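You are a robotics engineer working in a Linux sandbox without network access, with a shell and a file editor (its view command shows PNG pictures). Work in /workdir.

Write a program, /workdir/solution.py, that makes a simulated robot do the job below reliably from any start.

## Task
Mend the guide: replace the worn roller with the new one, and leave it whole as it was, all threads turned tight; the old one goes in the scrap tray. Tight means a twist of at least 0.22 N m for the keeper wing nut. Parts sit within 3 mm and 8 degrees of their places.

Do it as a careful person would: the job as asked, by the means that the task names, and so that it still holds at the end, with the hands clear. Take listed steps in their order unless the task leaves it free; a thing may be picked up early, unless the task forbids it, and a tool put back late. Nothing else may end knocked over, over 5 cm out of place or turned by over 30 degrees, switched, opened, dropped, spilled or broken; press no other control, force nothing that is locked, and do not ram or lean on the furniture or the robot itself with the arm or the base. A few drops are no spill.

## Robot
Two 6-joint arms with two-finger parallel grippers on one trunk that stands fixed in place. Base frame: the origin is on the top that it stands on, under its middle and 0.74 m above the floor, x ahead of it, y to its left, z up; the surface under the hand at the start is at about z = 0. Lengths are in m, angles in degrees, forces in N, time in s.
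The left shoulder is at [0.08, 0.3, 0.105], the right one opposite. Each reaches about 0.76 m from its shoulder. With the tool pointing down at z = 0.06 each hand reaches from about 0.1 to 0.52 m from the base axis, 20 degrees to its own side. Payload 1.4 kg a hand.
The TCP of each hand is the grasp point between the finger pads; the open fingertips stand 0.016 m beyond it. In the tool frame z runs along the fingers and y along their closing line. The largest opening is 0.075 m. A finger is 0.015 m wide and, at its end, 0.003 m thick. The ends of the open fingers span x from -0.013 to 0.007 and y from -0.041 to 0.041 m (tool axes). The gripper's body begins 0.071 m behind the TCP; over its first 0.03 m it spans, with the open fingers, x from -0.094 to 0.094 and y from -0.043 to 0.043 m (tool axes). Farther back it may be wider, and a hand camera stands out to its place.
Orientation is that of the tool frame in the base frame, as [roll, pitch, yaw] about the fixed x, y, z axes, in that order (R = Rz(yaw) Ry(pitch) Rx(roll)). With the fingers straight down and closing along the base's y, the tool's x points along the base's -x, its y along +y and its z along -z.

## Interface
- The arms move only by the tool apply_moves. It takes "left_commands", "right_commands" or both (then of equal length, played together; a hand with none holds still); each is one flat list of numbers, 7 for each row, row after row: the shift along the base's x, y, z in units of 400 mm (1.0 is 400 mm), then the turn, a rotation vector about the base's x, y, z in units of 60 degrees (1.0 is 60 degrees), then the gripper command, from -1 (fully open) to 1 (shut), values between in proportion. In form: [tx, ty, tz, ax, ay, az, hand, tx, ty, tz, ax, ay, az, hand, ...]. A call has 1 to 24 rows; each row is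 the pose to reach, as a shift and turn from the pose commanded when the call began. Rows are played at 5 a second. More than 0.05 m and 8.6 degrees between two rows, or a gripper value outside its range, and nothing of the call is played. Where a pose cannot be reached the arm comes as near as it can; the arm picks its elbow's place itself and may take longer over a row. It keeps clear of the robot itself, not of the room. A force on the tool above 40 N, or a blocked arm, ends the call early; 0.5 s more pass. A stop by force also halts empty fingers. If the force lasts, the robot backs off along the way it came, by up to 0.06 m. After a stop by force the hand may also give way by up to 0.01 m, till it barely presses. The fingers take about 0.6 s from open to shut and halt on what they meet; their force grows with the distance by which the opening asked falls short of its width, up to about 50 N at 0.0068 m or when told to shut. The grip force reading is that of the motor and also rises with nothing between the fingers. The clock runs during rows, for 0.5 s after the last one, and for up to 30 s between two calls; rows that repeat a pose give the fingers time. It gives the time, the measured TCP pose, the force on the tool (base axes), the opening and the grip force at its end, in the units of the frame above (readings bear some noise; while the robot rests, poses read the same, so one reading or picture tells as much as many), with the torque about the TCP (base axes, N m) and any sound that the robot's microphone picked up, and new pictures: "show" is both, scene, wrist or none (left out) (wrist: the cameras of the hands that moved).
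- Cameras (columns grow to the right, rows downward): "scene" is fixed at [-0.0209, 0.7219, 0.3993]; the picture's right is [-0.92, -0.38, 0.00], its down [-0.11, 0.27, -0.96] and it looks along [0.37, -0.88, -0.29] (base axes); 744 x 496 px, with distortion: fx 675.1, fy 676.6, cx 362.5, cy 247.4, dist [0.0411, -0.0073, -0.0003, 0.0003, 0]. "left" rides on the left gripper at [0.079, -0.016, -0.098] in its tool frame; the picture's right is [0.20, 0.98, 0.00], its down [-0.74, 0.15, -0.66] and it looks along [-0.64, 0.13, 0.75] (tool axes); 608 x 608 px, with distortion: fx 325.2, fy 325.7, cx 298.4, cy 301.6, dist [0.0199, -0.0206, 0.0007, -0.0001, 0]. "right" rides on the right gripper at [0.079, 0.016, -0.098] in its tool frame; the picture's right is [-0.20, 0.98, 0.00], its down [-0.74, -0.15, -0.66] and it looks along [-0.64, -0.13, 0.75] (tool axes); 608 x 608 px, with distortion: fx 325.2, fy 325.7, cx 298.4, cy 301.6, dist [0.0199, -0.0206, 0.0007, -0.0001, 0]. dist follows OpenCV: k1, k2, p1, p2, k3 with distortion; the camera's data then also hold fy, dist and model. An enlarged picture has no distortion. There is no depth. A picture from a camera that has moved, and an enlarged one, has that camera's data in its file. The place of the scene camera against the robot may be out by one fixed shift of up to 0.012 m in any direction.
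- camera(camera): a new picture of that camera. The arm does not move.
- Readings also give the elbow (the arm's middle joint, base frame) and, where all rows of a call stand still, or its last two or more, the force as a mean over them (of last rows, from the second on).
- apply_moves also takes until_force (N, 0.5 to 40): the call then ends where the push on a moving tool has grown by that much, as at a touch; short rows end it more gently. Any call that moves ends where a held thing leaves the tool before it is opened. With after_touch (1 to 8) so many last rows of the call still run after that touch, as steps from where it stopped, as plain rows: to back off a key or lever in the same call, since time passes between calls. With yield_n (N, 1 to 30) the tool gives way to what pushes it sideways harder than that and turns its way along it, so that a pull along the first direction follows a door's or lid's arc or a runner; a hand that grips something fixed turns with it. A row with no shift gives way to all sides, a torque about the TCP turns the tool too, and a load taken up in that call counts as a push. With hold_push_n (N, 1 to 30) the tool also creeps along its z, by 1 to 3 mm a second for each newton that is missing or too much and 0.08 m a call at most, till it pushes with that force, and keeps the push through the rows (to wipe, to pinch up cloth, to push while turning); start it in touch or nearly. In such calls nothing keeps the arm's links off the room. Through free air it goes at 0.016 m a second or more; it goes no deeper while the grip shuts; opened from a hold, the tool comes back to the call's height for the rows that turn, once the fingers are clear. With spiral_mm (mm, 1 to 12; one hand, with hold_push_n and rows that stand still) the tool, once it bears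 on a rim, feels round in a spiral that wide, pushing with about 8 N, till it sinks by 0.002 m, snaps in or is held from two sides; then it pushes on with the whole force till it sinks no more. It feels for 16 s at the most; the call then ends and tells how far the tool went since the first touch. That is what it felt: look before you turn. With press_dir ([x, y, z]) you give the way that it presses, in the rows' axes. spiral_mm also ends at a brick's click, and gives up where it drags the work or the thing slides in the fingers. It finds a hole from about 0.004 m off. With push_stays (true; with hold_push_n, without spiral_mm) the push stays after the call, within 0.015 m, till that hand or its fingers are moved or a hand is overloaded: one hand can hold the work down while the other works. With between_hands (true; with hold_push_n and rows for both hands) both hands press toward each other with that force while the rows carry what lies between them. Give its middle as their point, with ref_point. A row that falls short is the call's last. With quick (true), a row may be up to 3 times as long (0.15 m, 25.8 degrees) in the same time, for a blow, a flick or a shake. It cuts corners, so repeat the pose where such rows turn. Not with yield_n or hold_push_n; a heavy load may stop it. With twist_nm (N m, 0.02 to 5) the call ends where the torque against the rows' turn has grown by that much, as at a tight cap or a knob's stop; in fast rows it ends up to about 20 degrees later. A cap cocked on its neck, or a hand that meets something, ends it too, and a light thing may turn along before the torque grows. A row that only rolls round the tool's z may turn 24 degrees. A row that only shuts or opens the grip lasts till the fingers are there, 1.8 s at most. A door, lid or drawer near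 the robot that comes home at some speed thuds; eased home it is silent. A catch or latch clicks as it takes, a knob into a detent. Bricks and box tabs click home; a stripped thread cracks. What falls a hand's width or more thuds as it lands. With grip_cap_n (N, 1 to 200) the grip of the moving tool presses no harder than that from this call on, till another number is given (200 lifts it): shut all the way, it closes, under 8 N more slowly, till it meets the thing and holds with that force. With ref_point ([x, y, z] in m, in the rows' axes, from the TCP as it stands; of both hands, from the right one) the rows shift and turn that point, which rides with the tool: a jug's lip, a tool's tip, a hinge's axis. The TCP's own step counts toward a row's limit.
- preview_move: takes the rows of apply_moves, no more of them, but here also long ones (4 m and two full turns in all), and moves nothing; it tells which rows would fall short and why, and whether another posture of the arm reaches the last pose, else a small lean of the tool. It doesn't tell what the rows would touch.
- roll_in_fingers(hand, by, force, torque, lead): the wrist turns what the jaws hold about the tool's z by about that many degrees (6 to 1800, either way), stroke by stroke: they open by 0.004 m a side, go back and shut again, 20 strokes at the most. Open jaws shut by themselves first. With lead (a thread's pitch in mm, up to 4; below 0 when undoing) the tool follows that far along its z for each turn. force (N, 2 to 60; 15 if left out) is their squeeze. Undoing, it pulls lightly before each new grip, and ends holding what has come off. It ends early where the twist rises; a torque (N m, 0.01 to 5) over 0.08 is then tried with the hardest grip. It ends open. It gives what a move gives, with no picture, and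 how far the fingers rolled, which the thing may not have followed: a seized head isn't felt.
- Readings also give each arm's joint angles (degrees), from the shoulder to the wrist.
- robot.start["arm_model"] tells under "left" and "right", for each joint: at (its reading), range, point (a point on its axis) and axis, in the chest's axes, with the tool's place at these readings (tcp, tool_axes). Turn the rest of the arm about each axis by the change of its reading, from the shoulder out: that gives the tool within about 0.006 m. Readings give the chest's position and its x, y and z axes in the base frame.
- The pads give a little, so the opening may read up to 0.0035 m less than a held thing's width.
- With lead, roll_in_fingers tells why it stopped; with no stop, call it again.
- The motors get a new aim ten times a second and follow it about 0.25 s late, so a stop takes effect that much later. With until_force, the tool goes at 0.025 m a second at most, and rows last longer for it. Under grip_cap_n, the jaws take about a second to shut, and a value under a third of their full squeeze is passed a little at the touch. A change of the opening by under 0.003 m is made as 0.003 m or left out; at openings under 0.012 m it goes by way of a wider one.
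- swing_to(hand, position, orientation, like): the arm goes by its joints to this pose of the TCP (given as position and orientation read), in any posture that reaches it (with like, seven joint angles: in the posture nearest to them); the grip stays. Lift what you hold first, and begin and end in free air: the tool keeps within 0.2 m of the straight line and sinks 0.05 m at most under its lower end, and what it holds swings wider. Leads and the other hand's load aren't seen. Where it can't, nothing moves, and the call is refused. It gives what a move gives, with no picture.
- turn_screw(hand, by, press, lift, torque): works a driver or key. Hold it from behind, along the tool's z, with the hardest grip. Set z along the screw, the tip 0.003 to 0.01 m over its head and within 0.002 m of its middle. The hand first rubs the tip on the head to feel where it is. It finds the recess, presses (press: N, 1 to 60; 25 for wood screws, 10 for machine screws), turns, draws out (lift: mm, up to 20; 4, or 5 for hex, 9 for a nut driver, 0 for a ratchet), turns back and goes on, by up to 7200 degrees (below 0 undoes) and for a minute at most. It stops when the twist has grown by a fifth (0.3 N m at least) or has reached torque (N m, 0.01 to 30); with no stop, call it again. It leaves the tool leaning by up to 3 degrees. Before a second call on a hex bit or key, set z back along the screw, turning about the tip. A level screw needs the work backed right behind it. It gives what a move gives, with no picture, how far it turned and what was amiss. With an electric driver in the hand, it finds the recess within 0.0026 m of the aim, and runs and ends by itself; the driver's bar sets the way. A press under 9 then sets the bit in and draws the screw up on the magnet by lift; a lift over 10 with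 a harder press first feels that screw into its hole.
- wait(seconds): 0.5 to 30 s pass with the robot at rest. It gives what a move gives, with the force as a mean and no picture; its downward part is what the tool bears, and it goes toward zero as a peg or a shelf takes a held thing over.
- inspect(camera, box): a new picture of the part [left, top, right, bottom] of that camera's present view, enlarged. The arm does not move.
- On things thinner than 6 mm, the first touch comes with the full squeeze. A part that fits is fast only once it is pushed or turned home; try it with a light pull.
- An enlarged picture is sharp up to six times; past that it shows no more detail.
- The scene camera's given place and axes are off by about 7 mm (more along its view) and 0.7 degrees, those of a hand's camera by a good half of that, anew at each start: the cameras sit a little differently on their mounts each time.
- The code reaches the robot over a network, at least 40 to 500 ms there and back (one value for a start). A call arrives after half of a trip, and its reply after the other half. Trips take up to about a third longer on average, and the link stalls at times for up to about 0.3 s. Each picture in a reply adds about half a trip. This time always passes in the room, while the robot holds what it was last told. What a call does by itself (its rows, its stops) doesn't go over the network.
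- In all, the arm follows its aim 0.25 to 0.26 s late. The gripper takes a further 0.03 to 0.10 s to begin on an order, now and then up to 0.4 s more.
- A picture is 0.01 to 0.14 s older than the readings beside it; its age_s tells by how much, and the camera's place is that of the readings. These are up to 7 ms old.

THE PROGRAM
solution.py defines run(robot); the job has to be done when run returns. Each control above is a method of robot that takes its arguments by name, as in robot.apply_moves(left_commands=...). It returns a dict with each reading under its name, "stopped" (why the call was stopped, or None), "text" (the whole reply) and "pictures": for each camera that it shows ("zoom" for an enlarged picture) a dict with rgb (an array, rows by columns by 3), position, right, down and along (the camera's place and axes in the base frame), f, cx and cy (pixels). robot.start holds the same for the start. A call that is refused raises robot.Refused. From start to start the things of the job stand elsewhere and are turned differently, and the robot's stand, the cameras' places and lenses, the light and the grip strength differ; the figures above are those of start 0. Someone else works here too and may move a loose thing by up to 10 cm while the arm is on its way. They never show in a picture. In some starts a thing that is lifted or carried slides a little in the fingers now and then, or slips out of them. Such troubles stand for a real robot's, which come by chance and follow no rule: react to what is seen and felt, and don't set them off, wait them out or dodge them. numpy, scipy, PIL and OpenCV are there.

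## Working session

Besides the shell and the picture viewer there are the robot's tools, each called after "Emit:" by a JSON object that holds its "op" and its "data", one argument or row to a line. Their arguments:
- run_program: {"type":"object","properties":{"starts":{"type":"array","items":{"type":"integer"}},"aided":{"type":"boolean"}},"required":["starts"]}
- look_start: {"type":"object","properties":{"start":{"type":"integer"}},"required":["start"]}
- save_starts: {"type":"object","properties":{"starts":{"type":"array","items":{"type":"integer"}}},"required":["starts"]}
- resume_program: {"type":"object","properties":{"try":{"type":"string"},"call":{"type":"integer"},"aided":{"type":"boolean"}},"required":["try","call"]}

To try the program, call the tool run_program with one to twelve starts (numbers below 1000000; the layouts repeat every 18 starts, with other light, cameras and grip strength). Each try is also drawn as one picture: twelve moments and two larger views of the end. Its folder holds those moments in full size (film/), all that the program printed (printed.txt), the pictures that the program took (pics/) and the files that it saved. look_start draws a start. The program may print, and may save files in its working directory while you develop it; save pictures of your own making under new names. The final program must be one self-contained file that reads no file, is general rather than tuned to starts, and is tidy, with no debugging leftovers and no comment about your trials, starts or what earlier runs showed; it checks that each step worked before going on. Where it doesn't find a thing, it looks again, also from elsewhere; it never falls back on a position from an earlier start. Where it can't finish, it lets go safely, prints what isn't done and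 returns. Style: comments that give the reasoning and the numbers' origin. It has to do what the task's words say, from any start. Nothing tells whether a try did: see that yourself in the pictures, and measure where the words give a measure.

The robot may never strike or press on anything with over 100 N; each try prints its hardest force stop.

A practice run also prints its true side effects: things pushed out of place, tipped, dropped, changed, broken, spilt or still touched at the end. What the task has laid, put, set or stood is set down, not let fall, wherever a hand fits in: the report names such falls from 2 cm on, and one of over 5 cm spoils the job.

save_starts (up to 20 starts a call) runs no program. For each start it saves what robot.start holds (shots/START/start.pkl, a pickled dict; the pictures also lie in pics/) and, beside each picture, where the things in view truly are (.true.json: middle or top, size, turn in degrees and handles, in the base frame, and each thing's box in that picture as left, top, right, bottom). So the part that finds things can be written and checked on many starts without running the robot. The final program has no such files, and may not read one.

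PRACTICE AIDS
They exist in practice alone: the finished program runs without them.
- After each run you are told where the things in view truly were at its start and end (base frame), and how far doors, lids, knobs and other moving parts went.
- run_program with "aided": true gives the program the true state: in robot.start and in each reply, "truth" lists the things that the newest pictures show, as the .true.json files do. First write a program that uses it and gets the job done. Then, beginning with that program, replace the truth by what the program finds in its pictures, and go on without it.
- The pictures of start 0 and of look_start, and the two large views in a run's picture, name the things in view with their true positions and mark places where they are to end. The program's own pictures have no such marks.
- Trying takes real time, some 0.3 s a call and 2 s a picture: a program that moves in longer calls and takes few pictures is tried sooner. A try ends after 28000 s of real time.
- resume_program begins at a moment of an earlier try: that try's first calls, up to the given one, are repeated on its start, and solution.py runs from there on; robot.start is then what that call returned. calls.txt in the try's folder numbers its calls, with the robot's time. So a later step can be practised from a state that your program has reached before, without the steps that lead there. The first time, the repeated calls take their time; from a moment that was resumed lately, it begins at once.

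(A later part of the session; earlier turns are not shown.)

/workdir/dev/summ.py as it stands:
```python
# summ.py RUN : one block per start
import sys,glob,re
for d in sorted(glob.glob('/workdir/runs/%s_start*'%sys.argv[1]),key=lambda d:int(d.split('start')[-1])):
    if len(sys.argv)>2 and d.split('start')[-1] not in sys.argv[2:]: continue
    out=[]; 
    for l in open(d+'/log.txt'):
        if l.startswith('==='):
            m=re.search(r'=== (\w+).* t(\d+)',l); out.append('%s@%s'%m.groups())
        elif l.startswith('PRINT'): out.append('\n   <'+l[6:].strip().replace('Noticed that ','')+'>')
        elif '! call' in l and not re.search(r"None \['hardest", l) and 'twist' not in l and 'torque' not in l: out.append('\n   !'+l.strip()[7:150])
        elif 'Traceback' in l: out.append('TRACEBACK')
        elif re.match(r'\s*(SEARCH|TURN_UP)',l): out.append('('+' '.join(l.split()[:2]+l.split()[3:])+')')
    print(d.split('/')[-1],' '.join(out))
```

```bash
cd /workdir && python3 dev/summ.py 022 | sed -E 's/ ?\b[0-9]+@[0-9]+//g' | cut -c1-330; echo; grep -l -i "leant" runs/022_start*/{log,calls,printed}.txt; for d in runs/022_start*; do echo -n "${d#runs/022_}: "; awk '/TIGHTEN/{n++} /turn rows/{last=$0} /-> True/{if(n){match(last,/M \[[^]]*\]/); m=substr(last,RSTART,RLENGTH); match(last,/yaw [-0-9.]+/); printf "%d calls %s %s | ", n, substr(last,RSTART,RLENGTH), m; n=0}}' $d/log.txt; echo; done
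```

```text
022_start36 
   !1 None ['head pan, tilt: [4.8, 58.7]'] 
   !3 None ['head pan, tilt: [4.8, 58.7]'] 
   !5 None ['head pan, tilt: [4.8, 58.7]'] 
   !7 None ['head pan, tilt: [4.8, 58.7]'] 
   !9 None ['head pan, tilt: [4.8, 58.7]'] 
   !11 None ['head pan, tilt: [4.8, 58.7]'] 
   !12 None ['head pan, tilt: [4.8, 58.7]'] 
   !15 None ['head pan, tilt: [4.8, 58.7]'] 
   !16 None ['head pan, tilt: [4.8, 58.7]'] 
   !19 None ['head pan, tilt: [4.8, 58.7]'] 
   !20 None ['head pan, tilt: [4.8, 58.7]'] 
   !23 None ['head pan, tilt: [4.8, 58.7]'] 
   !24 None ['head pan, tilt: [4.8, 58.7]'] 
   !25 None ['head pan, tilt: [4.8, 58.7]'] 
   !28 None ['head pan, tilt: [4.8, 58.7]'] 
   !29 None ['head pan, tilt: [4.8, 58.7]'] 
   !32 None ['head pan, tilt: [4.8, 58.7]'] 
   !33 None ['head pan, tilt: [4.8, 58.7]'] 
   !36 None ['head pan, tilt: [4.8, 58.7]'] 
   !37 None ['head pan, tilt: [4.8, 58.7]'] 
   !38 None ['head pan, tilt: [4.8, 58.7]'] 
   !41 None ['head pan, tilt: [4.8, 58.7]'] 
   !42 None ['head pan, tilt: [4.8, 58.7]'] 
   !45 None ['head pan, tilt: [4.8, 58.7]'] 
   !46 None ['head pan, tilt: [4.8, 58.7]'] 
   !47 None ['head pan, tilt: [4.8, 58.7]'] 
   !50 None ['head pan, tilt: [4.8, 58.7]'] 
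   !51 None ['head pan, tilt: [4.8, 58.7]'] 
   !54 None ['head pan, tilt: [4.8, 58.7]'] 
   !55 None ['head pan, tilt: [4.8, 58.7]'] 
   !58 None ['head pan, tilt: [4.8, 58.7]'] 
   !59 None ['head pan, tilt: [4.8, 58.7]'] 
   !60 None ['head pan, tilt: [4.8, 58.7]'] 
   !63 None ['head pan, tilt: [4.8, 58.7]'] 
   !64 None ['head pan, tilt: [4.8, 58.7]'] 
   !67 None ['head pan, tilt: [4.8, 58.7]'] 
   !68 None ['head pan, tilt: [4.8, 58.7]'] 
   !69 None ['head pan, tilt: [4.8, 58.7]'] 
   !72 None ['head pan, tilt: [4.8, 58.7]'] 
   !73 None ['head pan, tilt: [4.8, 58.7]'] 
   !76 None ['head pan, tilt: [4.8, 58.7]'] 
   !77 None ['head pan, tilt: [4.8, 58.7]'] 
   !80 None ['head pan, tilt: [4.8, 58.7]'] 
   !81 None ['head pan, tilt: [4.8, 58.7]'] 
   !84 None ['head pan, tilt: [4.8, 58.7]'] 
   !85 None ['head pan, tilt: [4.8, 58.7]'] 
   !86 None ['head pan, tilt: [4.8, 58.7]'] 
   !89 None ['head pan, tilt: [4.8, 58.7]'] 
   !90 None ['head pan, tilt: [4.8, 58.7]'] 
   !93 None ['head pan, tilt: [4.8, 58.7]'] 
   !94 None ['head pan, tilt: [4.8, 58.7]'] 
   !95 None ['head pan, tilt: [4.8, 58.7]'] 
   !96 None ['head pan, tilt: [4.8, 58.7]'] 
   !99 None ['head pan, tilt: [4.8, 58.7]'] 
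   !100 None ['head pan, tilt: [4.8, 58.7]'] 
   !101 None ['head pan, tilt: [4.8, 58.7]'] 
   !102 None ['head pan, tilt: [4.8, 58.7]'] 
   !103 None ['head pan, tilt: [4.8, 58.7]'] 
   !104 None ['head pan, tilt: [4.8, 58.7]'] 
   !106 None ['head pan, tilt: [4.8, 58.7]'] 
   !107 None ['head pan, tilt: [4.8, 58.7]'] 
   !108 None ['head pan, tilt: [4.8, 58.7]'] 
   !110 None ['head pan, tilt: [4.8, 58.7]'] 
   !111 None ['head pan, tilt: [4.8, 58.7]'] 
   !112 None ['head pan, tilt: [4.8, 58.7]'] 
   !113 None ['head pan, tilt: [4.8, 58.7]'] 
   !116 None ['head pan, tilt: [4.8, 58.7]'] 
   !117 None ['head pan, tilt: [4.8, 58.7]'] 
   !120 None ['head pan, tilt: [4.8, 58.7]'] 
   !121 None ['head pan, tilt: [4.8, 58.7]'] 
   !124 None ['head pan, tilt: [4.8, 58.7]'] 
   !125 None ['head pan, tilt: [4.8, 58.7]'] 
   !126 None ['head pan, tilt: [4.8, 58.7]'] 
   !129 None ['head pan, tilt: [4.8, 58.7]'] 
   !130 None ['head pan, tilt: [4.8, 58.7]'] 
   !133 None ['head pan, tilt: [4.8, 58.7]'] 
   !134 None ['head pan, tilt: [4.8, 58.7]'] 
   !135 None ['head pan, tilt: [4.8, 58.7]'] 
   !138 None ['head pan, tilt: [4.8, 58.7]'] 
   !139 None ['head pan, tilt: [4.8, 58.7]'] 
   !142 None ['head pan, tilt: [4.8, 58.7]'] 
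   !143 None ['head pan, tilt: [4.8, 58.7]'] 
   !144 None ['head pan, tilt: [4.8, 58.7]'] 
   !147 None ['head pan, tilt: [4.8, 58.7]'] 
   !148 None ['head pan, tilt: [4.8, 58.7]'] 
   !151 None ['head pan, tilt: [4.8, 58.7]'] 
   !152 None ['head pan, tilt: [4.8, 58.7]'] 
   !155 None ['head pan, tilt: [4.8, 58.7]'] 
   !156 None ['head pan, tilt: [4.8, 58.7]'] 
   !159 None ['head pan, tilt: [4.8, 58.7]'] 
   !160 None ['head pan, tilt: [4.8, 58.7]'] 
   !161 None ['head pan, tilt: [4.8, 58.7]'] 
   !164 None ['head pan, tilt: [4.8, 58.7]'] 
   !165 None ['head pan, tilt: [4.8, 58.7]'] 
   !168 None ['head pan, tilt: [4.8, 58.7]'] 
   !169 None ['head pan, tilt: [4.8, 58.7]'] 
   !172 None ['head pan, tilt: [4.8, 58.7]'] 
   !173 None ['head pan, tilt: [4.8, 58.7]'] 
   !176 None ['head pan, tilt: [4.8, 58.7]'] 
   !177 None ['head pan, tilt: [4.8, 58.7]'] 
   !178 None ['head pan, tilt: [4.8, 58.7]'] 
   !181 None ['head pan, tilt: [4.8, 58.7]'] 
   !182 None ['head pan, tilt: [4.8, 58.7]'] 
   !185 None ['head pan, tilt: [4.8, 58.7]'] 
   !186 None ['head pan, tilt: [4.8, 58.7]'] 
   !189 None ['head pan, tilt: [4.8, 58.7]'] 
   !190 None ['head pan, tilt: [4.8, 58.7]'] 
   !191 None ['head pan, tilt: [4.8, 58.7]'] 
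   !192 None ['head pan, tilt: [4.8, 58.7]'] 
   !195 None ['head pan, tilt: [4.8, 58.7]'] 
   !196 None ['head pan, tilt: [4.8, 58.7]'] 
   !197 None ['head pan, tilt: [4.8, 58.7]'] 
   !198 None ['head pan, tilt: [4.8, 58.7]'] 
   !199 None ['head pan, tilt: [4.8, 58.7]'] 
   !202 None ['head pan, tilt: [4.8, 58.7]'] 
   !203 None ['head pan, tilt: [4.8, 58.7]'] 
   !204 None ['head pan, tilt: [4.8, 58.7]'] 
   !205 None ['head pan, tilt: [4.8, 58.7]'] 
   !206 None ['head pan, tilt: [4.8, 58.7]'] 
   !207 None ['head pan, tilt: [4.8, 58.7]'] 
   !209 None ['head pan, tilt: [4.8, 58.7]'] 
   !210 None ['head pan, tilt: [4.8, 58.7]'] 
   !211 None ['head pan, tilt: [4.8, 58.7]'] 
   !213 None ['head pan, tilt: [4.8, 58.7]'] 
   !214 None ['head pan, tilt: [4.8, 58.7]'] 
   !215 None ['head pan, tilt: [4.8, 58.7]'] 
   !218 None ['head pan, tilt: [4.8, 58.7]'] 
   !219 None ['head pan, tilt: [4.8, 58.7]'] 
   !220 None ['head pan, tilt: [4.8, 58.7]'] 
   !221 None ['head pan, tilt: [4.8, 58.7]'] 
   !222 None ['head pan, tilt: [4.8, 58.7]'] 
   !224 None ['head pan, tilt: [4.8, 58.7]'] 
   !225 None ['head pan, tilt: [4.8, 58.7]'] 
   !226 None ['head pan, tilt: [4.8, 58.7]'] 
   !228 None ['head pan, tilt: [4.8, 58.7]'] 
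   !229 None ['head pan, tilt: [4.8, 58.7]'] 
   !230 None ['head pan, tilt: [4.8, 58.7]'] 
   !233 None ['head pan, tilt: [4.8, 58.7]'] 
   !234 None ['head pan, tilt: [4.8, 58.7]'] 
   !235 None ['head pan, tilt: [4.8, 58.7]'] 
   !236 None ['head pan, tilt: [4.8, 58.7]'] 
   !237 None ['head pan, tilt: [4.8, 58.7]'] 
   !239 None ['head pan, tilt: [4.8, 58.7]'] 
   !240 None ['head pan, tilt: [4.8, 58.7]'] 
   !241 None ['head pan, tilt: [4.8, 58.7]'] 
   !243 None ['head pan, tilt: [4.8, 58.7]'] 
   !244 None ['head pan, tilt: [4.8, 58.7]'] 
   !245 None ['head pan, tilt: [4.8, 58.7]'] 
   !248 None ['head pan, tilt: [4.8, 58.7]'] 
   !249 None ['head pan, tilt: [4.8, 58.7]'] 
   !250 None ['head pan, tilt: [4.8, 58.7]'] 
   !251 None ['head pan, tilt: [4.8, 58.7]'] 
   !252 None ['head pan, tilt: [4.8, 58.7]'] 
   !253 stopped in row 5 (left hand): the held thing left the tool; the commanded pose is now the measured one ['head pan, tilt: [4.8, 58.7]', 'sto 
   <Trouble: the keeper plate slipped out of the fingers> 
   !254 None ['head pan, tilt: [4.8, 58.7]'] 
   !255 None ['head pan, tilt: [4.8, 58.7]'] (SEARCH #255 keeper plate) 
   !256 None ['head pan, tilt: [4.8, 58.7]'] 
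   !259 None ['head pan, tilt: [4.8, 58.7]'] 
   !262 None ['head pan, tilt: [4.8, 58.7]'] 
   !264 None ['head pan, tilt: [4.8, 58.7]'] 
   !265 None ['head pan, tilt: [4.8, 58.7]'] 
   !266 stopped in row 6 (left hand): the held thing left the tool; the commanded pose is now the measured one ['head pan, tilt: [4.8, 58.7]', 'sto 
   <Trouble: the keeper plate slipped out of the fingers> 
   !267 None ['head pan, tilt: [4.8, 58.7]'] 
   !268 None ['head pan, tilt: [4.8, 58.7]'] (SEARCH #268 keeper plate) 
   !269 None ['head pan, tilt: [4.8, 58.7]'] 
   !272 None ['head pan, tilt: [4.8, 58.7]'] 
   !275 None ['head pan, tilt: [4.8, 58.7]'] 
   !277 None ['head pan, tilt: [4.8, 58.7]'] 
   !278 None ['head pan, tilt: [4.8, 58.7]'] 
   !279 None ['head pan, tilt: [4.8, 58.7]'] 
   !280 None ['head pan, tilt: [4.8, 58.7]'] 
   !281 None ['head pan, tilt: [4.8, 58.7]'] 
   !282 None ['head pan, tilt: [4.8, 58.7]'] 
   !283 None ['head pan, tilt: [4.8, 58.7]'] 
   !285 None ['head pan, tilt: [4.8, 58.7]'] 
   !286 None ['head pan, tilt: [4.8, 58.7]'] 
   !287 None ['head pan, tilt: [4.8, 58.7]'] 
   !289 None ['head pan, tilt: [4.8, 58.7]'] 
   !290 None ['head pan, tilt: [4.8, 58.7]'] 
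   !291 None ['head pan, tilt: [4.8, 58.7]'] 
   !294 None ['head pan, tilt: [4.8, 58.7]'] 
   !295 None ['head pan, tilt: [4.8, 58.7]'] 
   !296 None ['head pan, tilt: [4.8, 58.7]'] 
   !297 None ['head pan, tilt: [4.8, 58.7]'] 
   !298 None ['head pan, tilt: [4.8, 58.7]'] 
   !299 None ['head pan, tilt: [4.8, 58.7]'] 
   !301 None ['head pan, tilt: [4.8, 58.7]'] 
   !302 None ['head pan, tilt: [4.8, 58.7]'] 
   !303 None ['head pan, tilt: [4.8, 58.7]'] 
   !305 None ['head pan, tilt: [4.8, 58.7]'] (SEARCH #305 scrap tray) 
   !306 None ['head pan, tilt: [4.8, 58.7]'] 
   !307 None ['head pan, tilt: [4.8, 58.7]'] 
   !309 None ['head pan, tilt: [4.8, 58.7]'] 
   !310 None ['head pan, tilt: [4.8, 58.7]'] 
   !312 None ['head pan, tilt: [4.8, 58.7]'] 
   !314 None ['head pan, tilt: [4.8, 58.7]'] 
   !317 None ['head pan, tilt: [4.8, 58.7]'] (SEARCH #319 new roller) 
   !320 None ['head pan, tilt: [4.8, 58.7]'] 
   !323 None ['head pan, tilt: [4.8, 58.7]'] 
   !326 None ['head pan, tilt: [4.8, 58.7]'] 
   !327 None ['head pan, tilt: [4.8, 58.7]'] 
   !328 None ['head pan, tilt: [4.8, 58.7]'] 
   !331 None ['head pan, tilt: [4.8, 58.7]'] 
   !332 None ['head pan, tilt: [4.8, 58.7]'] 
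   !333 None ['head pan, tilt: [4.8, 58.7]'] 
   !334 None ['head pan, tilt: [4.8, 58.7]'] 
   !335 None ['head pan, tilt: [4.8, 58.7]'] 
   !336 None ['head pan, tilt: [4.8, 58.7]'] 
   !337 None ['head pan, tilt: [4.8, 58.7]'] 
   !338 None ['head pan, tilt: [4.8, 58.7]'] 
   !339 None ['head pan, tilt: [4.8, 58.7]'] 
   !341 None ['head pan, tilt: [4.8, 58.7]'] 
   !343 None ['head pan, tilt: [4.8, 58.7]'] 
   !344 None ['head pan, tilt: [4.8, 58.7]'] 
   !345 None ['head pan, tilt: [4.8, 58.7]'] 
   !348 None ['head pan, tilt: [4.8, 58.7]'] 
   !349 None ['head pan, tilt: [4.8, 58.7]'] 
   !350 None ['head pan, tilt: [4.8, 58.7]'] 
   !351 None ['head pan, tilt: [4.8, 58.7]'] 
   !353 None ['head pan, tilt: [4.8, 58.7]'] 
   !354 None ['head pan, tilt: [4.8, 58.7]'] 
   !355 None ['head pan, tilt: [4.8, 58.7]'] 
   !356 None ['head pan, tilt: [4.8, 58.7]'] 
   !357 None ['head pan, tilt: [4.8, 58.7]'] 
   !360 None ['head pan, tilt: [4.8, 58.7]'] 
   !361 None ['head pan, tilt: [4.8, 58.7]'] 
   !362 None ['head pan, tilt: [4.8, 58.7]'] 
   !363 None ['head pan, tilt: [4.8, 58.7]'] 
   !364 None ['head pan, tilt: [4.8, 58.7]'] 
   !365 None ['head pan, tilt: [4.8, 58.7]'] 
   !366 None ['head pan, tilt: [4.8, 58.7]'] 
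   !369 None ['head pan, tilt: [4.8, 58.7]'] 
   !370 None ['head pan, tilt: [4.8, 58.7]'] 
   !371 None ['head pan, tilt: [4.8, 58.7]'] 
   !372 None ['head pan, tilt: [4.8, 58.7]'] 
   !373 None ['head pan, tilt: [4.8, 58.7]'] 
   !374 None ['head pan, tilt: [4.8, 58.7]'] 
   !377 None ['head pan, tilt: [4.8, 58.7]'] 
   !378 None ['head pan, tilt: [4.8, 58.7]'] 
   !379 None ['head pan, tilt: [4.8, 58.7]'] 
   !380 None ['head pan, tilt: [4.8, 58.7]'] 
   !381 None ['head pan, tilt: [4.8, 58.7]'] 
   !382 None ['head pan, tilt: [4.8, 58.7]'] 
   !383 None ['head pan, tilt: [4.8, 58.7]'] 
   !384 None ['head pan, tilt: [4.8, 58.7]'] 
   !387 None ['head pan, tilt: [4.8, 58.7]'] 
   !388 None ['head pan, tilt: [4.8, 58.7]'] 
   !390 None ['head pan, tilt: [4.8, 58.7]'] 
   !391 None ['head pan, tilt: [4.8, 58.7]'] 
   !392 None ['head pan, tilt: [4.8, 58.7]'] 
   !393 None ['head pan, tilt: [4.8, 58.7]'] 
   !396 None ['head pan, tilt: [4.8, 58.7]'] 
   !397 None ['head pan, tilt: [4.8, 58.7]'] 
   !398 None ['head pan, tilt: [4.8, 58.7]'] 
   !399 None ['head pan, tilt: [4.8, 58.7]'] 
   !400 None ['head pan, tilt: [4.8, 58.7]'] 
   !401 None ['head pan, tilt: [4.8, 58.7]'] 
   !404 None ['head pan, tilt: [4.8, 58.7]'] 
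   !405 None ['head pan, tilt: [4.8, 58.7]'] 
   !406 None ['head pan, tilt: [4.8, 58.7]'] 
   !407 None ['head pan, tilt: [4.8, 58.7]'] 
   !408 None ['head pan, tilt: [4.8, 58.7]'] 
   !409 None ['head pan, tilt: [4.8, 58.7]'] 
   !410 None ['head pan, tilt: [4.8, 58.7]'] 
   !413 None ['head pan, tilt: [4.8, 58.7]'] 
   !414 None ['head pan, tilt: [4.8, 58.7]'] 
   !415 None ['head pan, tilt: [4.8, 58.7]'] 
   !417 None ['head pan, tilt: [4.8, 58.7]'] 
   !418 None ['head pan, tilt: [4.8, 58.7]'] 
   !419 None ['head pan, tilt: [4.8, 58.7]'] 
   !420 None ['head pan, tilt: [4.8, 58.7]'] 
   !421 None ['head pan, tilt: [4.8, 58.7]'] 
   !422 None ['head pan, tilt: [4.8, 58.7]'] 
   !423 None ['head pan, tilt: [4.8, 58.7]'] 
   !424 None ['head pan, tilt: [4.8, 58.7]'] 
   !427 None ['head pan, tilt: [4.8, 58.7]'] 
   !428 None ['head pan, tilt: [4.8, 58.7]'] 
   !429 None ['head pan, tilt: [4.8, 58.7]'] 
   !430 None ['head pan, tilt: [4.8, 58.7]'] 
   !431 None ['head pan, tilt: [4.8, 58.7]'] 
   !432 None ['head pan, tilt: [4.8, 58.7]'] 
   !433 None ['head pan, tilt: [4.8, 58.7]'] 
   !434 None ['head pan, tilt: [4.8, 58.7]'] 
   !437 None ['head pan, tilt: [4.8, 58.7]'] 
   !438 None ['head pan, tilt: [4.8, 58.7]'] 
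   !439 None ['head pan, tilt: [4.8, 58.7]'] 
   !440 None ['head pan, tilt: [4.8, 58.7]'] 
   !441 None ['head pan, tilt: [4.8, 58.7]'] 
   !442 None ['head pan, tilt: [4.8, 58.7]'] 
   !444 None ['head pan, tilt: [4.8, 58.7]'] 
   !445 None ['head pan, tilt: [4.8, 58.7]'] 
   !446 None ['head pan, tilt: [4.8, 58.7]'] 
   !447 None ['head pan, tilt: [4.8, 58.7]'] 
   !448 None ['head pan, tilt: [4.8, 58.7]'] 
   !449 None ['head pan, tilt: [4.8, 58.7]'] 
   !450 None ['head pan, tilt: [4.8, 58.7]'] 
   !453 None ['head pan, tilt: [4.8, 58.7]'] 
   !454 None ['head pan, tilt: [4.8, 58.7]'] 
   !455 None ['head pan, tilt: [4.8, 58.7]'] 
   !456 None ['head pan, tilt: [4.8, 58.7]'] 
   !457 None ['head pan, tilt: [4.8, 58.7]'] 
   !458 None ['head pan, tilt: [4.8, 58.7]'] 
   !459 None ['head pan, tilt: [4.8, 58.7]'] 
   !460 None ['head pan, tilt: [4.8, 58.7]'] 
   !463 None ['head pan, tilt: [4.8, 58.7]'] 
   !464 None ['head pan, tilt: [4.8, 58.7]'] 
   !465 None ['head pan, tilt: [4.8, 58.7]'] 
   !467 None ['head pan, tilt: [4.8, 58.7]'] 
   !468 None ['head pan, tilt: [4.8, 58.7]'] 
   !469 None ['head pan, tilt: [4.8, 58.7]'] 
   !470 None ['head pan, tilt: [4.8, 58.7]'] 
   !471 None ['head pan, tilt: [4.8, 58.7]'] 
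   !474 None ['head pan, tilt: [4.8, 58.7]'] 
   !475 None ['head pan, tilt: [4.8, 58.7]'] 
   !476 None ['head pan, tilt: [4.8, 58.7]'] 
   !477 None ['head pan, tilt: [4.8, 58.7]'] 
   !478 None ['head pan, tilt: [4.8, 58.7]'] 
   !481 None ['head pan, tilt: [4.8, 58.7]'] 
   !482 None ['head pan, tilt: [4.8, 58.7]'] 
   !483 None ['head pan, tilt: [4.8, 58.7]'] 
   !485 None ['head pan, tilt: [4.8, 58.7]'] 
   !486 None ['head pan, tilt: [4.8, 58.7]'] 
   !487 None ['head pan, tilt: [4.8, 58.7]'] 
   !488 None ['head pan, tilt: [4.8, 58.7]'] 
   !489 None ['head pan, tilt: [4.8, 58.7]'] 
   !492 None ['head pan, tilt: [4.8, 58.7]'] 
   !493 None ['head pan, tilt: [4.8, 58.7]'] 
   !494 None ['head pan, tilt: [4.8, 58.7]'] 
   !495 None ['head pan, tilt: [4.8, 58.7]'] 
   !496 None ['head pan, tilt: [4.8, 58.7]'] 
   !497 None ['head pan, tilt: [4.8, 58.7]'] 
   !498 None ['head pan, tilt: [4.8, 58.7]'] 
   !499 None ['head pan, tilt: [4.8, 58.7]'] 
   !502 None ['head pan, tilt: [4.8, 58.7]'] 
   !503 None ['head pan, tilt: [4.8, 58.7]'] 
   !506 None ['head pan, tilt: [4.8, 58.7]'] 
   !507 None ['head pan, tilt: [4.8, 58.7]'] 
   !510 None ['head pan, tilt: [4.8, 58.7]'] 
   !511 None ['head pan, tilt: [4.8, 58.7]'] 
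   !514 None ['head pan, tilt: [4.8, 58.7]'] 
   !515 None ['head pan, tilt: [4.8, 58.7]'] 
   !518 None ['head pan, tilt: [4.8, 58.7]'] 
   !519 None ['head pan, tilt: [4.8, 58.7]'] 
   !522 None ['head pan, tilt: [4.8, 58.7]'] 
   !523 None ['head pan, tilt: [4.8, 58.7]'] 
   !524 None ['head pan, tilt: [4.8, 58.7]'] 
   !527 None ['head pan, tilt: [4.8, 58.7]'] 
   !528 None ['head pan, tilt: [4.8, 58.7]'] 
   !531 None ['head pan, tilt: [4.8, 58.7]'] 
   !532 None ['head pan, tilt: [4.8, 58.7]'] 
   !535 None ['head pan, tilt: [4.8, 58.7]'] 
   !536 None ['head pan, tilt: [4.8, 58.7]'] 
   !537 None ['head pan, tilt: [4.8, 58.7]'] 
   !540 None ['head pan, tilt: [4.8, 58.7]'] 
   !541 None ['head pan, tilt: [4.8, 58.7]'] 
   !544 None ['head pan, tilt: [4.8, 58.7]'] 
   !545 None ['head pan, tilt: [4.8, 58.7]'] 
   !548 None ['head pan, tilt: [4.8, 58.7]'] 
   !549 None ['head pan, tilt: [4.8, 58.7]'] 
   !552 None ['head pan, tilt: [4.8, 58.7]'] 
   !553 None ['head pan, tilt: [4.8, 58.7]'] 
   !554 None ['head pan, tilt: [4.8, 58.7]'] 
   !557 None ['head pan, tilt: [4.8, 58.7]'] 
   !558 None ['head pan, tilt: [4.8, 58.7]'] 
   !561 None ['head pan, tilt: [4.8, 58.7]'] 
   !562 None ['head pan, tilt: [4.8, 58.7]'] 
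   !565 None ['head pan, tilt: [4.8, 58.7]'] 
   !566 None ['head pan, tilt: [4.8, 58.7]'] 
   !567 None ['head pan, tilt: [4.8, 58.7]'] 
   !568 None ['head pan, tilt: [4.8, 58.7]'] 
   !569 None ['head pan, tilt: [4.8, 58.7]'] 
   !570 None ['head pan, tilt: [4.8, 58.7]'] 
   !571 None ['head pan, tilt: [4.8, 58.7]'] 
   !572 None ['head pan, tilt: [4.8, 58.7]'] 
   !573 None ['head pan, tilt: [4.8, 58.7]'] 
   !574 None ['head pan, tilt: [4.8, 58.7]'] 
   !575 None ['head pan, tilt: [4.8, 58.7]'] 
   !576 None ['head pan, tilt: [4.8, 58.7]'] 
   !577 None ['head pan, tilt: [4.8, 58.7]'] 
   !578 None ['head pan, tilt: [4.8, 58.7]'] 
   !579 None ['head pan, tilt: [4.8, 58.7]'] 
   !580 None ['head pan, tilt: [4.8, 58.7]'] 
   !581 None ['head pan, tilt: [4.8, 58.7]'] 
   !582 None ['head pan, tilt: [4.8, 58.7]'] 
   !583 None ['head pan, tilt: [4.8, 58.7]'] 
   !584 None ['head pan, tilt: [4.8, 58.7]'] 
   !585 None ['head pan, tilt: [4.8, 58.7]'] 
   !586 None ['head pan, tilt: [4.8, 58.7]'] 
   !587 None ['head pan, tilt: [4.8, 58.7]'] 
   !588 None ['head pan, tilt: [4.8, 58.7]'] 
   !591 None ['head pan, tilt: [4.8, 58.7]'] 
   !592 None ['head pan, tilt: [4.8, 58.7]'] 
   !593 None ['head pan, tilt: [4.8, 58.7]'] 
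   !594 None ['head pan, tilt: [4.8, 58.7]'] 
   !595 None ['head pan, tilt: [4.8, 58.7]'] 
   !596 None ['head pan, tilt: [4.8, 58.7]'] 
   !597 None ['head pan, tilt: [4.8, 58.7]'] 
   !598 None ['head pan, tilt: [4.8, 58.7]'] 
   !599 None ['head pan, tilt: [4.8, 58.7]'] 
   !600 None ['head pan, tilt: [4.8, 58.7]'] 
   !601 None ['head pan, tilt: [4.8, 58.7]'] 
   !602 None ['head pan, tilt: [4.8, 58.7]'] 
   !603 None ['head pan, tilt: [4.8, 58.7]'] 
   !604 None ['head pan, tilt: [4.8, 58.7]'] 
   !605 None ['head pan, tilt: [4.8, 58.7]'] 
   !606 None ['head pan, tilt: [4.8, 58.7]'] 
   !607 None ['head pan, tilt: [4.8, 58.7]'] 
   !608 None ['head pan, tilt: [4.8, 58.7]'] 
   !609 None ['head pan, tilt: [4.8, 58.7]'] 
   !610 None ['head pan, tilt: [4.8, 58.7]'] 
   !611 None ['head pan, tilt: [4.8, 58.7]'] 
   !612 None ['head pan, tilt: [4.8, 58.7]'] 
   !613 None ['head pan, tilt: [4.8, 58.7]'] 
   !614 None ['head pan, tilt: [4.8, 58.7]'] 
   !617 None ['head pan, tilt: [4.8, 58.7]'] 
   !618 None ['head pan, tilt: [4.8, 58.7]'] 
   !619 None ['head pan, tilt: [4.8, 58.7]'] 
   !621 None ['head pan, tilt: [4.8, 58.7]'] 
   !622 None ['head pan, tilt: [4.8, 58.7]'] 
   !623 None ['head pan, tilt: [4.8, 58.7]'] 
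   !624 None ['head pan, tilt: [4.8, 58.7]'] 
   !625 None ['head pan, tilt: [4.8, 58.7]'] 
   !628 None ['head pan, tilt: [4.8, 58.7]'] 
   !629 None ['head pan, tilt: [4.8, 58.7]'] 
   !630 None ['head pan, tilt: [4.8, 58.7]'] 
   !631 None ['head pan, tilt: [4.8, 58.7]'] 
   !632 None ['head pan, tilt: [4.8, 58.7]'] 
   !633 None ['head pan, tilt: [4.8, 58.7]'] 
   !634 None ['head pan, tilt: [4.8, 58.7]'] 
   !637 None ['head pan, tilt: [4.8, 58.7]'] 
   !638 None ['head pan, tilt: [4.8, 58.7]'] 
   !641 None ['head pan, tilt: [4.8, 58.7]'] 
   !642 None ['head pan, tilt: [4.8, 58.7]'] 
   !645 None ['head pan, tilt: [4.8, 58.7]'] 
   !646 None ['head pan, tilt: [4.8, 58.7]'] 
   !649 None ['head pan, tilt: [4.8, 58.7]'] 
   !650 None ['head pan, tilt: [4.8, 58.7]'] 
   !651 None ['head pan, tilt: [4.8, 58.7]'] 
   !654 None ['head pan, tilt: [4.8, 58.7]'] 
   !655 None ['head pan, tilt: [4.8, 58.7]'] 
   !658 None ['head pan, tilt: [4.8, 58.7]'] 
   !659 None ['head pan, tilt: [4.8, 58.7]'] 
   !660 None ['head pan, tilt: [4.8, 58.7]'] 
   !663 None ['head pan, tilt: [4.8, 58.7]'] 
   !664 None ['head pan, tilt: [4.8, 58.7]'] 
   !667 None ['head pan, tilt: [4.8, 58.7]'] 
   !668 None ['head pan, tilt: [4.8, 58.7]'] 
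   !669 None ['head pan, tilt: [4.8, 58.7]'] 
   !672 None ['head pan, tilt: [4.8, 58.7]'] 
   !673 None ['head pan, tilt: [4.8, 58.7]'] 
   !676 None ['head pan, tilt: [4.8, 58.7]'] 
   !677 None ['head pan, tilt: [4.8, 58.7]'] 
   !678 None ['head pan, tilt: [4.8, 58.7]'] 
   !681 None ['head pan, tilt: [4.8, 58.7]'] 
   !682 None ['head pan, tilt: [4.8, 58.7]'] 
   !685 None ['head pan, tilt: [4.8, 58.7]'] 
   !686 None ['head pan, tilt: [4.8, 58.7]'] 
   !687 None ['head pan, tilt: [4.8, 58.7]'] 
   !690 None ['head pan, tilt: [4.8, 58.7]'] 
   !691 None ['head pan, tilt: [4.8, 58.7]'] 
   !694 None ['head pan, tilt: [4.8, 58.7]'] 
   !695 None ['head pan, tilt: [4.8, 58.7]'] 
   !698 None ['head pan, tilt: [4.8, 58.7]'] 
   !699 None ['head pan, tilt: [4.8, 58.7]'] 
   !700 None ['head pan, tilt: [4.8, 58.7]'] 
   !703 None ['head pan, tilt: [4.8, 58.7]'] 
   !704 None ['head pan, tilt: [4.8, 58.7]'] 
   !707 None ['head pan, tilt: [4.8, 58.7]'] 
   !708 None ['head pan, tilt: [4.8, 58.7]'] 
   !711 None ['head pan, tilt: [4.8, 58.7]'] 
   !712 None ['head pan, tilt: [4.8, 58.7]'] 
   !713 None ['head pan, tilt: [4.8, 58.7]'] 
   !716 None ['head pan, tilt: [4.8, 58.7]'] 
   !717 None ['head pan, tilt: [4.8, 58.7]'] 
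   !720 None ['head pan, tilt: [4.8, 58.7]'] 
   !721 None ['head pan, tilt: [4.8, 58.7]'] 
   !722 None ['head pan, tilt: [4.8, 58.7]'] 
   !725 None ['head pan, tilt: [4.8, 58.7]'] 
   !726 None ['head pan, tilt: [4.8, 58.7]'] 
   !729 None ['head pan, tilt: [4.8, 58.7]'] 
   !730 None ['head pan, tilt: [4.8, 58.7]'] 
   !731 None ['head pan, tilt: [4.8, 58.7]'] 
   !732 None ['head pan, tilt: [4.8, 58.7]'] 
   !733 None ['head pan, tilt: [4.8, 58.7]'] 
   !734 None ['head pan, tilt: [4.8, 58.7]'] 
   !737 None ['head pan, tilt: [4.8, 58.7]'] 
   !738 None ['head pan, tilt: [4.8, 58.7]'] 
   !739 None ['head pan, tilt: [4.8, 58.7]'] 
   !740 None ['head pan, tilt: [4.8, 58.7]'] 
   !741 None ['head pan, tilt: [4.8, 58.7]'] 
   !742 None ['head pan, tilt: [4.8, 58.7]'] 
   !743 None ['head pan, tilt: [4.8, 58.7]'] 
   !744 None ['head pan, tilt: [4.8, 58.7]'] 
   !745 None ['head pan, tilt: [4.8, 58.7]'] 
   !746 None ['head pan, tilt: [4.8, 58.7]'] 
   !747 None ['head pan, tilt: [4.8, 58.7]'] 
   !748 None ['head pan, tilt: [4.8, 58.7]'] 
   !749 None ['head pan, tilt: [4.8, 58.7]'] 
   !750 None ['head pan, tilt: [4.8, 58.7]'] 
   !751 None ['head pan, tilt: [4.8, 58.7]'] 
   !752 None ['head pan, tilt: [4.8, 58.7]'] 
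   !753 None ['head pan, tilt: [4.8, 58.7]'] 
   !754 None ['head pan, tilt: [4.8, 58.7]'] 
   !755 None ['head pan, tilt: [4.8, 58.7]'] 
   !756 None ['head pan, tilt: [4.8, 58.7]'] 
   !757 None ['head pan, tilt: [4.8, 58.7]'] 
   !758 None ['head pan, tilt: [4.8, 58.7]'] 
   !759 None ['head pan, tilt: [4.8, 58.7]'] 
   !760 None ['head pan, tilt: [4.8, 58.7]'] 
   !763 None ['head pan, tilt: [4.8, 58.7]'] 
   !764 None ['head pan, tilt: [4.8, 58.7]'] 
   !766 None ['head pan, tilt: [4.8, 58.7]'] 
   !768 None ['head pan, tilt: [4.8, 58.7]'] 
   !770 None ['head pan, tilt: [4.8, 58.7]'] 
   !771 None ['head pan, tilt: [4.8, 58.7]'] 
   !772 None ['head pan, tilt: [4.8, 58.7]'] 
   !776 None ['head pan, tilt: [4.8, 58.7]'] 
   !777 None ['head pan, tilt: [4.8, 58.7]'] end@1911
022_start37 (SEARCH #241 scrap tray) (SEARCH #254 new roller) (SEARCH #412 wing nut) end@1583
022_start38 (SEARCH #233 scrap tray) (SEARCH #246 new roller) end@1466
022_start39 (SEARCH #243 scrap tray) (SEARCH #257 new roller) end@1448
022_start40 (SEARCH #226 scrap tray) (SEARCH #240 new roller) 
   <Trouble: the worn roller sticks on its post> (SEARCH #261 worn roller) 
   !331 stopped in row 15 (left hand): the held thing left the tool; the commanded pose is now the measured one ['heard: thud', 'stopped in row 15  
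   <Trouble: the washer slipped out of the fingers> (SEARCH #333 washer) end@1756
022_start44 (SEARCH #235 scrap tray) (SEARCH #249 new roller) end@1665
022_start45 
   !240 stopped in row 13 (left hand): the held thing left the tool; the commanded pose is now the measured one ['stopped in row 13 (left hand): th 
   <Trouble: the washer slipped out of the fingers> (SEARCH #242 washer) (SEARCH #249 scrap tray) (SEARCH #263 new roller) end@1592
022_start47 (SEARCH #236 scrap tray) (SEARCH #250 new roller) end@1887
022_start48 (SEARCH #257 scrap tray) (SEARCH #271 new roller) end@1651
022_start49 (SEARCH #235 scrap tray) (SEARCH #242 new roller) end@1416
022_start53 (SEARCH #239 scrap tray) (SEARCH #253 new roller) end@1531
022_start67 (SEARCH #231 scrap tray) (SEARCH #238 new roller) (SEARCH #353 collar) end@1393

start36: 2 calls yaw -117.1 M [0.04, 0.22, 0.76] | 2 calls yaw -112.2 M [-0.13, 0.2, 0.6] | 
start37: 2 calls yaw -110.7 M [-0.02, 0.34, 0.58] | 1 calls yaw -119.9 M [0.23, 0.21, 0.78] | 
start38: 1 calls yaw -112.4 M [-0.06, 0.53, 0.61] | 2 calls yaw -116.4 M [0.0, 0.61, 0.74] | 
start39: 2 calls yaw -115.2 M [0.09, 0.21, 0.67] | 2 calls yaw -118.0 M [0.05, -0.03, 0.66] | 
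start40: 2 calls yaw -116.0 M [-0.1, 0.42, 0.69] | 2 calls yaw -118.4 M [-0.04, 0.23, 0.7] | 
start44: 2 calls yaw -113.8 M [-0.16, 0.73, 0.68] | 2 calls yaw 67.7 M [0.01, 0.03, 0.66] | 
start45: 3 calls yaw -114.3 M [0.61, 0.75, 0.64] | 1 calls yaw -110.7 M [-0.17, 0.14, 0.6] | 
start47: 2 calls yaw -115.6 M [0.06, 0.45, 0.67] | 2 calls yaw -116.1 M [-0.06, 0.48, 0.68] | 
start48: 2 calls yaw -125.6 M [0.09, 0.39, 0.74] | 1 calls yaw -115.7 M [0.01, 0.62, 0.67] | 
start49: 2 calls yaw -115.6 M [-0.02, 0.2, 0.7] | 1 calls yaw -110.2 M [0.39, 0.26, 0.58] | 
start53: 2 calls yaw -112.8 M [-0.09, 0.4, 0.57] | 1 calls yaw -109.0 M [0.41, 0.35, 0.59] | 
start67: 1 calls yaw -113.6 M [-0.04, 0.32, 0.59] | 3 calls yaw 63.1 M [0.42, -0.5, 0.71] | 
```

```bash
cd /workdir && n=$(grep -n "sticks on its post" runs/022_start40/log.txt | head -1 | cut -d: -f1) && sed -n "$((n-16)),$((n+45))p" runs/022_start40/log.txt | grep -v "fit washer\|fit guide" | cut -c1-200
```

```text
    fit roller #246 0.75 v1.0 moved [-0.5 0.9 -1.3 | 0.2 -0.1 0.4] (-118.7 -225.6 9.3 yaw 0.0 tilt 0.5) true mid [-119.0 -227.0 32.0] yaw -36 tilt 0 err [0.4 1.4 -0.7]
  -> True
TAKE #246 t671 right worn roller
  PICK #246 t671 right worn roller
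    settle tip [-0.8 44.4 124.3] miss [-0.8 0.4 -0.7 | -0.3 0.1 -0.1] #248 t 680 F [0.0, -0.2, -0.6] M [-0.03, -0.01, -0.04] gap 67.9 gf 0 sag [ 0.1 -0.  -0.  -0.   0.   0. ]
    fit roller #250 0.73 v0.9 moved [-0.6 0.7 -0.8 | 0.0 1.0 0.1] (-0.6 44.7 29.2 yaw 58.2 tilt 1.0) true mid [0.0 44.0 52.0] yaw -90 tilt 0 err [-0.3 0.7 -0.8]
    slide tip [-0.3 44.8 57.8] miss [-0.1 0.1 3.7 | 0.3 -0.2 0.1] #251 t 687 F [0.0, -0.1, 0.1] M [0.02, -0.01, 0.01] gap 67.9 gf 0
    pick tip [0.5 43.1 49.4] miss [0.7 -1.5 -4.7 | -0.3 0.2 0.0] #252 t 690 F [0.1, 0.5, -0.9] M [0.0, 0.02, -0.05] gap 67.9 gf 0
    pick tip [-1.3 43.5 51.5] miss [-1.1 -1.2 -2.7 | -0.2 0.1 0.2] #253 t 694 F [-1.1, 0.4, -1.0] M [-0.03, 0.01, -0.01] gap 67.9 gf 0
    pick rows 0 yaw 58.6 lag [-1.7 -0.7 -2.4 | -0.2 0.3 0.3] #254 t 696 F [0.2, 0.6, 0.0] M [0.0, 0.01, 0.03] gap 45.8 gf 59 
    LIFT #254 t696 right worn roller
      slide tip [-3.5 43.1 137.6] miss [-1.5 -0.8 -8.0 | -0.8 0.5 -0.2] #256 t 703 F [0.9, 0.7, 1.1] M [-0.03, -0.03, 0.0] gap 45.8 gf 59
      lift tip [-4.8 42.2 137.9] miss [-2.7 -1.7 -7.6 | -0.8 0.5 0.2] #257 t 707 F [0.7, -0.3, -2.0] M [-0.03, -0.03, 0.01] gap 45.8 gf 59
      slide tip [-0.8 43.4 52.7] miss [1.2 -0.5 1.0 | 0.2 -0.2 0.2] #259 t 714 F [-0.7, -2.0, -1.1] M [-0.01, 0.0, 0.02] gap 45.8 gf 58
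PRINT Trouble: the worn roller sticks on its post
RECOVER #259 t714
  recover rows 1 yaw 58.7 lag [0.0 0.3 0.4 | -0.0 -0.1 -0.0] #260 t 716 F [0.4, -0.2, 1.4] M [-0.04, 0.03, 0.03] gap 59.7 gf 0 
  slide tip [0.5 45.9 140.4] miss [1.3 2.2 5.0 | 0.7 -0.5 0.2] #261 t 720 F [0.7, 1.3, 2.1] M [0.01, -0.01, 0.03] gap 59.7 gf 0
SEARCH #261 t720 worn roller
  TOUR #261 t720 functools.partial(<b
    WITHDRAW #261 t720
      settle tip [19.1 -368.8 167.2] miss [0.5 0.3 -0.9 | 0.1 0.2 -0.2] #263 t 728 F [-0.1, 0.0, 0.2] M [0.03, -0.03, -0.04] gap 59.7 gf 0 sag [ 0.1 -0.1  0.  -0.1  0.  -0. ]
    settle tip [-30.0 20.7 150.8] miss [0.0 0.7 0.8 | -0.0 -0.1 0.1] #264 t 734 F [-0.6, 0.5, 0.4] M [0.02, -0.02, -0.02] gap 75.1 gf 0 sag [ 0.1  0.  -0.2 -0.1 -0.   0.1]
    fit roller #265 0.70 v0.9 moved [0.0 0.1 -0.6 | -0.4 -0.2 0.0] (0.0 44.1 29.4 yaw 0.0 tilt 0.5) true mid [0.0 44.0 52.0] yaw -90 tilt 0 err [-0.1 0.3 -0.6]
    settle tip [-31.1 18.6 150.2] miss [-1.1 -1.4 0.2 | -0.1 -0.1 -0.2] #266 t 740 F [0.0, 0.1, 0.1] M [-0.01, 0.02, -0.01] gap 75.1 gf 0 sag [ 0.1  0.1 -0.2 -0.1 -0.   0.1]
    fit roller #267 0.70 v0.9 moved [0.1 0.5 -0.8 | -0.1 -0.4 -0.0] (0.1 44.5 29.2 yaw -0.0 tilt 0.4) true mid [0.0 44.0 52.0] yaw -90 tilt 0 err [-0.0 0.6 -0.8]
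    settle tip [-29.1 20.4 150.9] miss [0.9 0.4 0.9 | 0.0 -0.2 0.1] #268 t 746 F [0.6, -0.5, 0.0] M [0.03, 0.01, -0.02] gap 75.1 gf 0 sag [ 0.   0.1 -0.2 -0.1 -0.   0.1]
    fit roller #269 0.70 v1.0 moved [-0.2 0.3 -0.6 | -0.3 -0.1 -0.0] (-0.2 44.3 29.4 yaw -0.0 tilt 0.3) true mid [0.0 44.0 52.0] yaw -90 tilt 0 err [-0.3 0.4 -0.6]
TAKE #269 t746 right worn roller
  PICK #269 t746 right worn roller
    WITHDRAW #269 t746
      settle tip [-12.1 237.4 164.6] miss [1.6 -0.1 0.9 | -0.1 -0.2 0.1] #270 t 753 F [1.7, -0.3, -0.5] M [0.0, -0.04, 0.0] gap 75.1 gf 0 sag [ 0.   0.1 -0.2 -0.1 -0.1  0.1]
    settle tip [-1.5 44.0 122.2] miss [-1.5 -0.0 -2.8 | -0.1 0.1 0.4] #272 t 761 F [-0.3, 0.0, 0.3] M [-0.03, 0.0, 0.02] gap 67.9 gf 0 sag [ 0.1 -0.2  0.1 -0.1  0.  -0.1]
    settle tip [-1.0 43.1 120.9] miss [-1.0 -0.9 -4.1 | -0.4 0.2 -0.1] #273 t 764 F [0.5, -1.2, -0.9] M [-0.01, 0.01, -0.02] gap 67.9 gf 0 sag [ 0.1 -0.1 -0.1  0.   0.   0. ]
    settle tip [-0.2 43.3 123.3] miss [-0.2 -0.7 -1.7 | -0.3 0.1 0.0] #274 t 768 F [1.4, 1.5, 1.1] M [-0.04, 0.02, -0.01] gap 67.9 gf 0 sag [ 0.1 -0.1 -0.3  0.1  0.  -0. ]
    fit roller #276 0.73 v0.9 moved [-0.7 1.0 -0.8 | -0.0 1.0 -0.1] (-0.7 45.0 29.2 yaw 58.1 tilt 1.0) true mid [0.0 44.0 52.0] yaw -90 tilt 0 err [-0.3 1.0 -0.8]
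    slide tip [0.8 46.8 59.3] miss [1.1 1.8 5.1 | 0.4 -0.3 0.0] #277 t 774 F [0.2, 0.0, 1.0] M [-0.05, -0.01, 0.02] gap 67.9 gf 0
    pick tip [-0.2 45.3 54.4] miss [0.0 0.3 0.2 | 0.1 -0.0 -0.0] #278 t 778 F [-0.2, -0.4, 0.0] M [-0.01, 0.0, 0.03] gap 67.9 gf 0
    pick rows 0 yaw 58.2 lag [0.8 -0.2 0.3 | -0.0 -0.2 -0.1] #279 t 780 F [1.2, 1.0, -0.9] M [0.0, 0.0, -0.02] gap 45.8 gf 59 
    LIFT #279 t780 right worn roller
      slide tip [0.6 45.7 153.4] miss [0.0 0.9 5.1 | 0.9 -0.5 0.2] #281 t 787 F [-1.6, -2.6, -1.7] M [0.04, -0.05, -0.01] gap 45.8 gf 59
settle tip [61.4 -234.6 82.8] miss [0.8 -0.3 -0.9 | -0.2 0.3 -0.3] #283 t 795 F [0.8, 0.8, -0.5] M [-0.02, 0.03, -0.03] gap 45.8 gf 59 sag [ 0.1 -0.2 -0.3  0.1  0.  -0. ]
fit tray #284 0.85 v0.8 moved [0.8 -1.7 -0.1 | 0.2 -0.0 0.0] (61.1 -236.2 11.3 yaw 90.3 tilt 0.1) true mid [60.0 -235.0 24.0] yaw -90 tilt 0 err [1.1 -1.1 1.3]
SET_DOWN #284 t795 right (61.1 -236.2 14.0 yaw 23.8 tilt 0.0)
  settle tip [61.7 -236.1 55.8] miss [0.3 -0.1 0.4 | 0.1 0.0 -0.1] #285 t 800 F [-0.1, 0.4, -0.3] M [0.0, 0.02, -0.01] gap 45.8 gf 59 sag [ 0.1 -0.2 -0.2  0.   0.  -0. ]
  fit roller #286 0.71 v1.0 moved [-1.8 -0.8 0.3 | 0.0 -0.1 -0.0] (60.6 -236.6 30.5 yaw 23.8 tilt 0.2) true mid [59.0 -236.0 52.0] yaw -124 tilt 1 err [1.6 -0.7 0.5]
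  slide tip [63.9 -234.3 39.6] miss [0.6 0.9 6.5 | 0.3 -0.7 0.2] #287 t 804 F [0.0, 0.4, -1.3] M [0.0, 0.0, 0.0] gap 45.8 gf 59
  LET_GO #287 t804 right 0.0304
    let_go rows 1 yaw 24.0 lag [-0.1 0.2 0.2 | -0.0 -0.0 0.0] #288 t 805 F [0.0, -0.7, -1.0] M [0.03, 0.01, -0.01] gap 45.8 gf 59 
    slide tip [65.8 -232.9 69.5] miss [2.1 1.3 -0.7 | 0.1 -0.3 0.2] #289 t 808 F [1.2, -0.2, 0.3] M [-0.02, 0.01, 0.02] gap 59.7 gf 0
  fit roller #290 0.73 v1.0 moved [0.2 0.8 0.4 | -0.3 0.6 -0.6] (62.2 -234.3 14.4 yaw 23.3 tilt 0.7) true mid [61.0 -235.0 36.0] yaw -124 tilt 0 err [1.5 0.8 0.4]
fit tray #291 0.85 v0.9 moved [-0.8 1.0 -0.2 | 0.1 -0.1 0.4] (60.3 -235.1 11.1 yaw 90.7 tilt 0.0) true mid [60.0 -235.0 24.0] yaw -90 tilt 0 err [0.3 -0.1 1.1]
play_steps rows 1 yaw 24.2 lag [1.9 1.3 -0.7 | 0.1 -0.3 0.2] #292 t 811 F [1.3, 0.0, 0.8] M [0.0, 0.01, 0.02] gap 59.7 gf 0 
=== 8 put on the new roller #292 t811 real 1747
TAKE #292 t811 left new roller
  PICK #292 t811 right new roller
```

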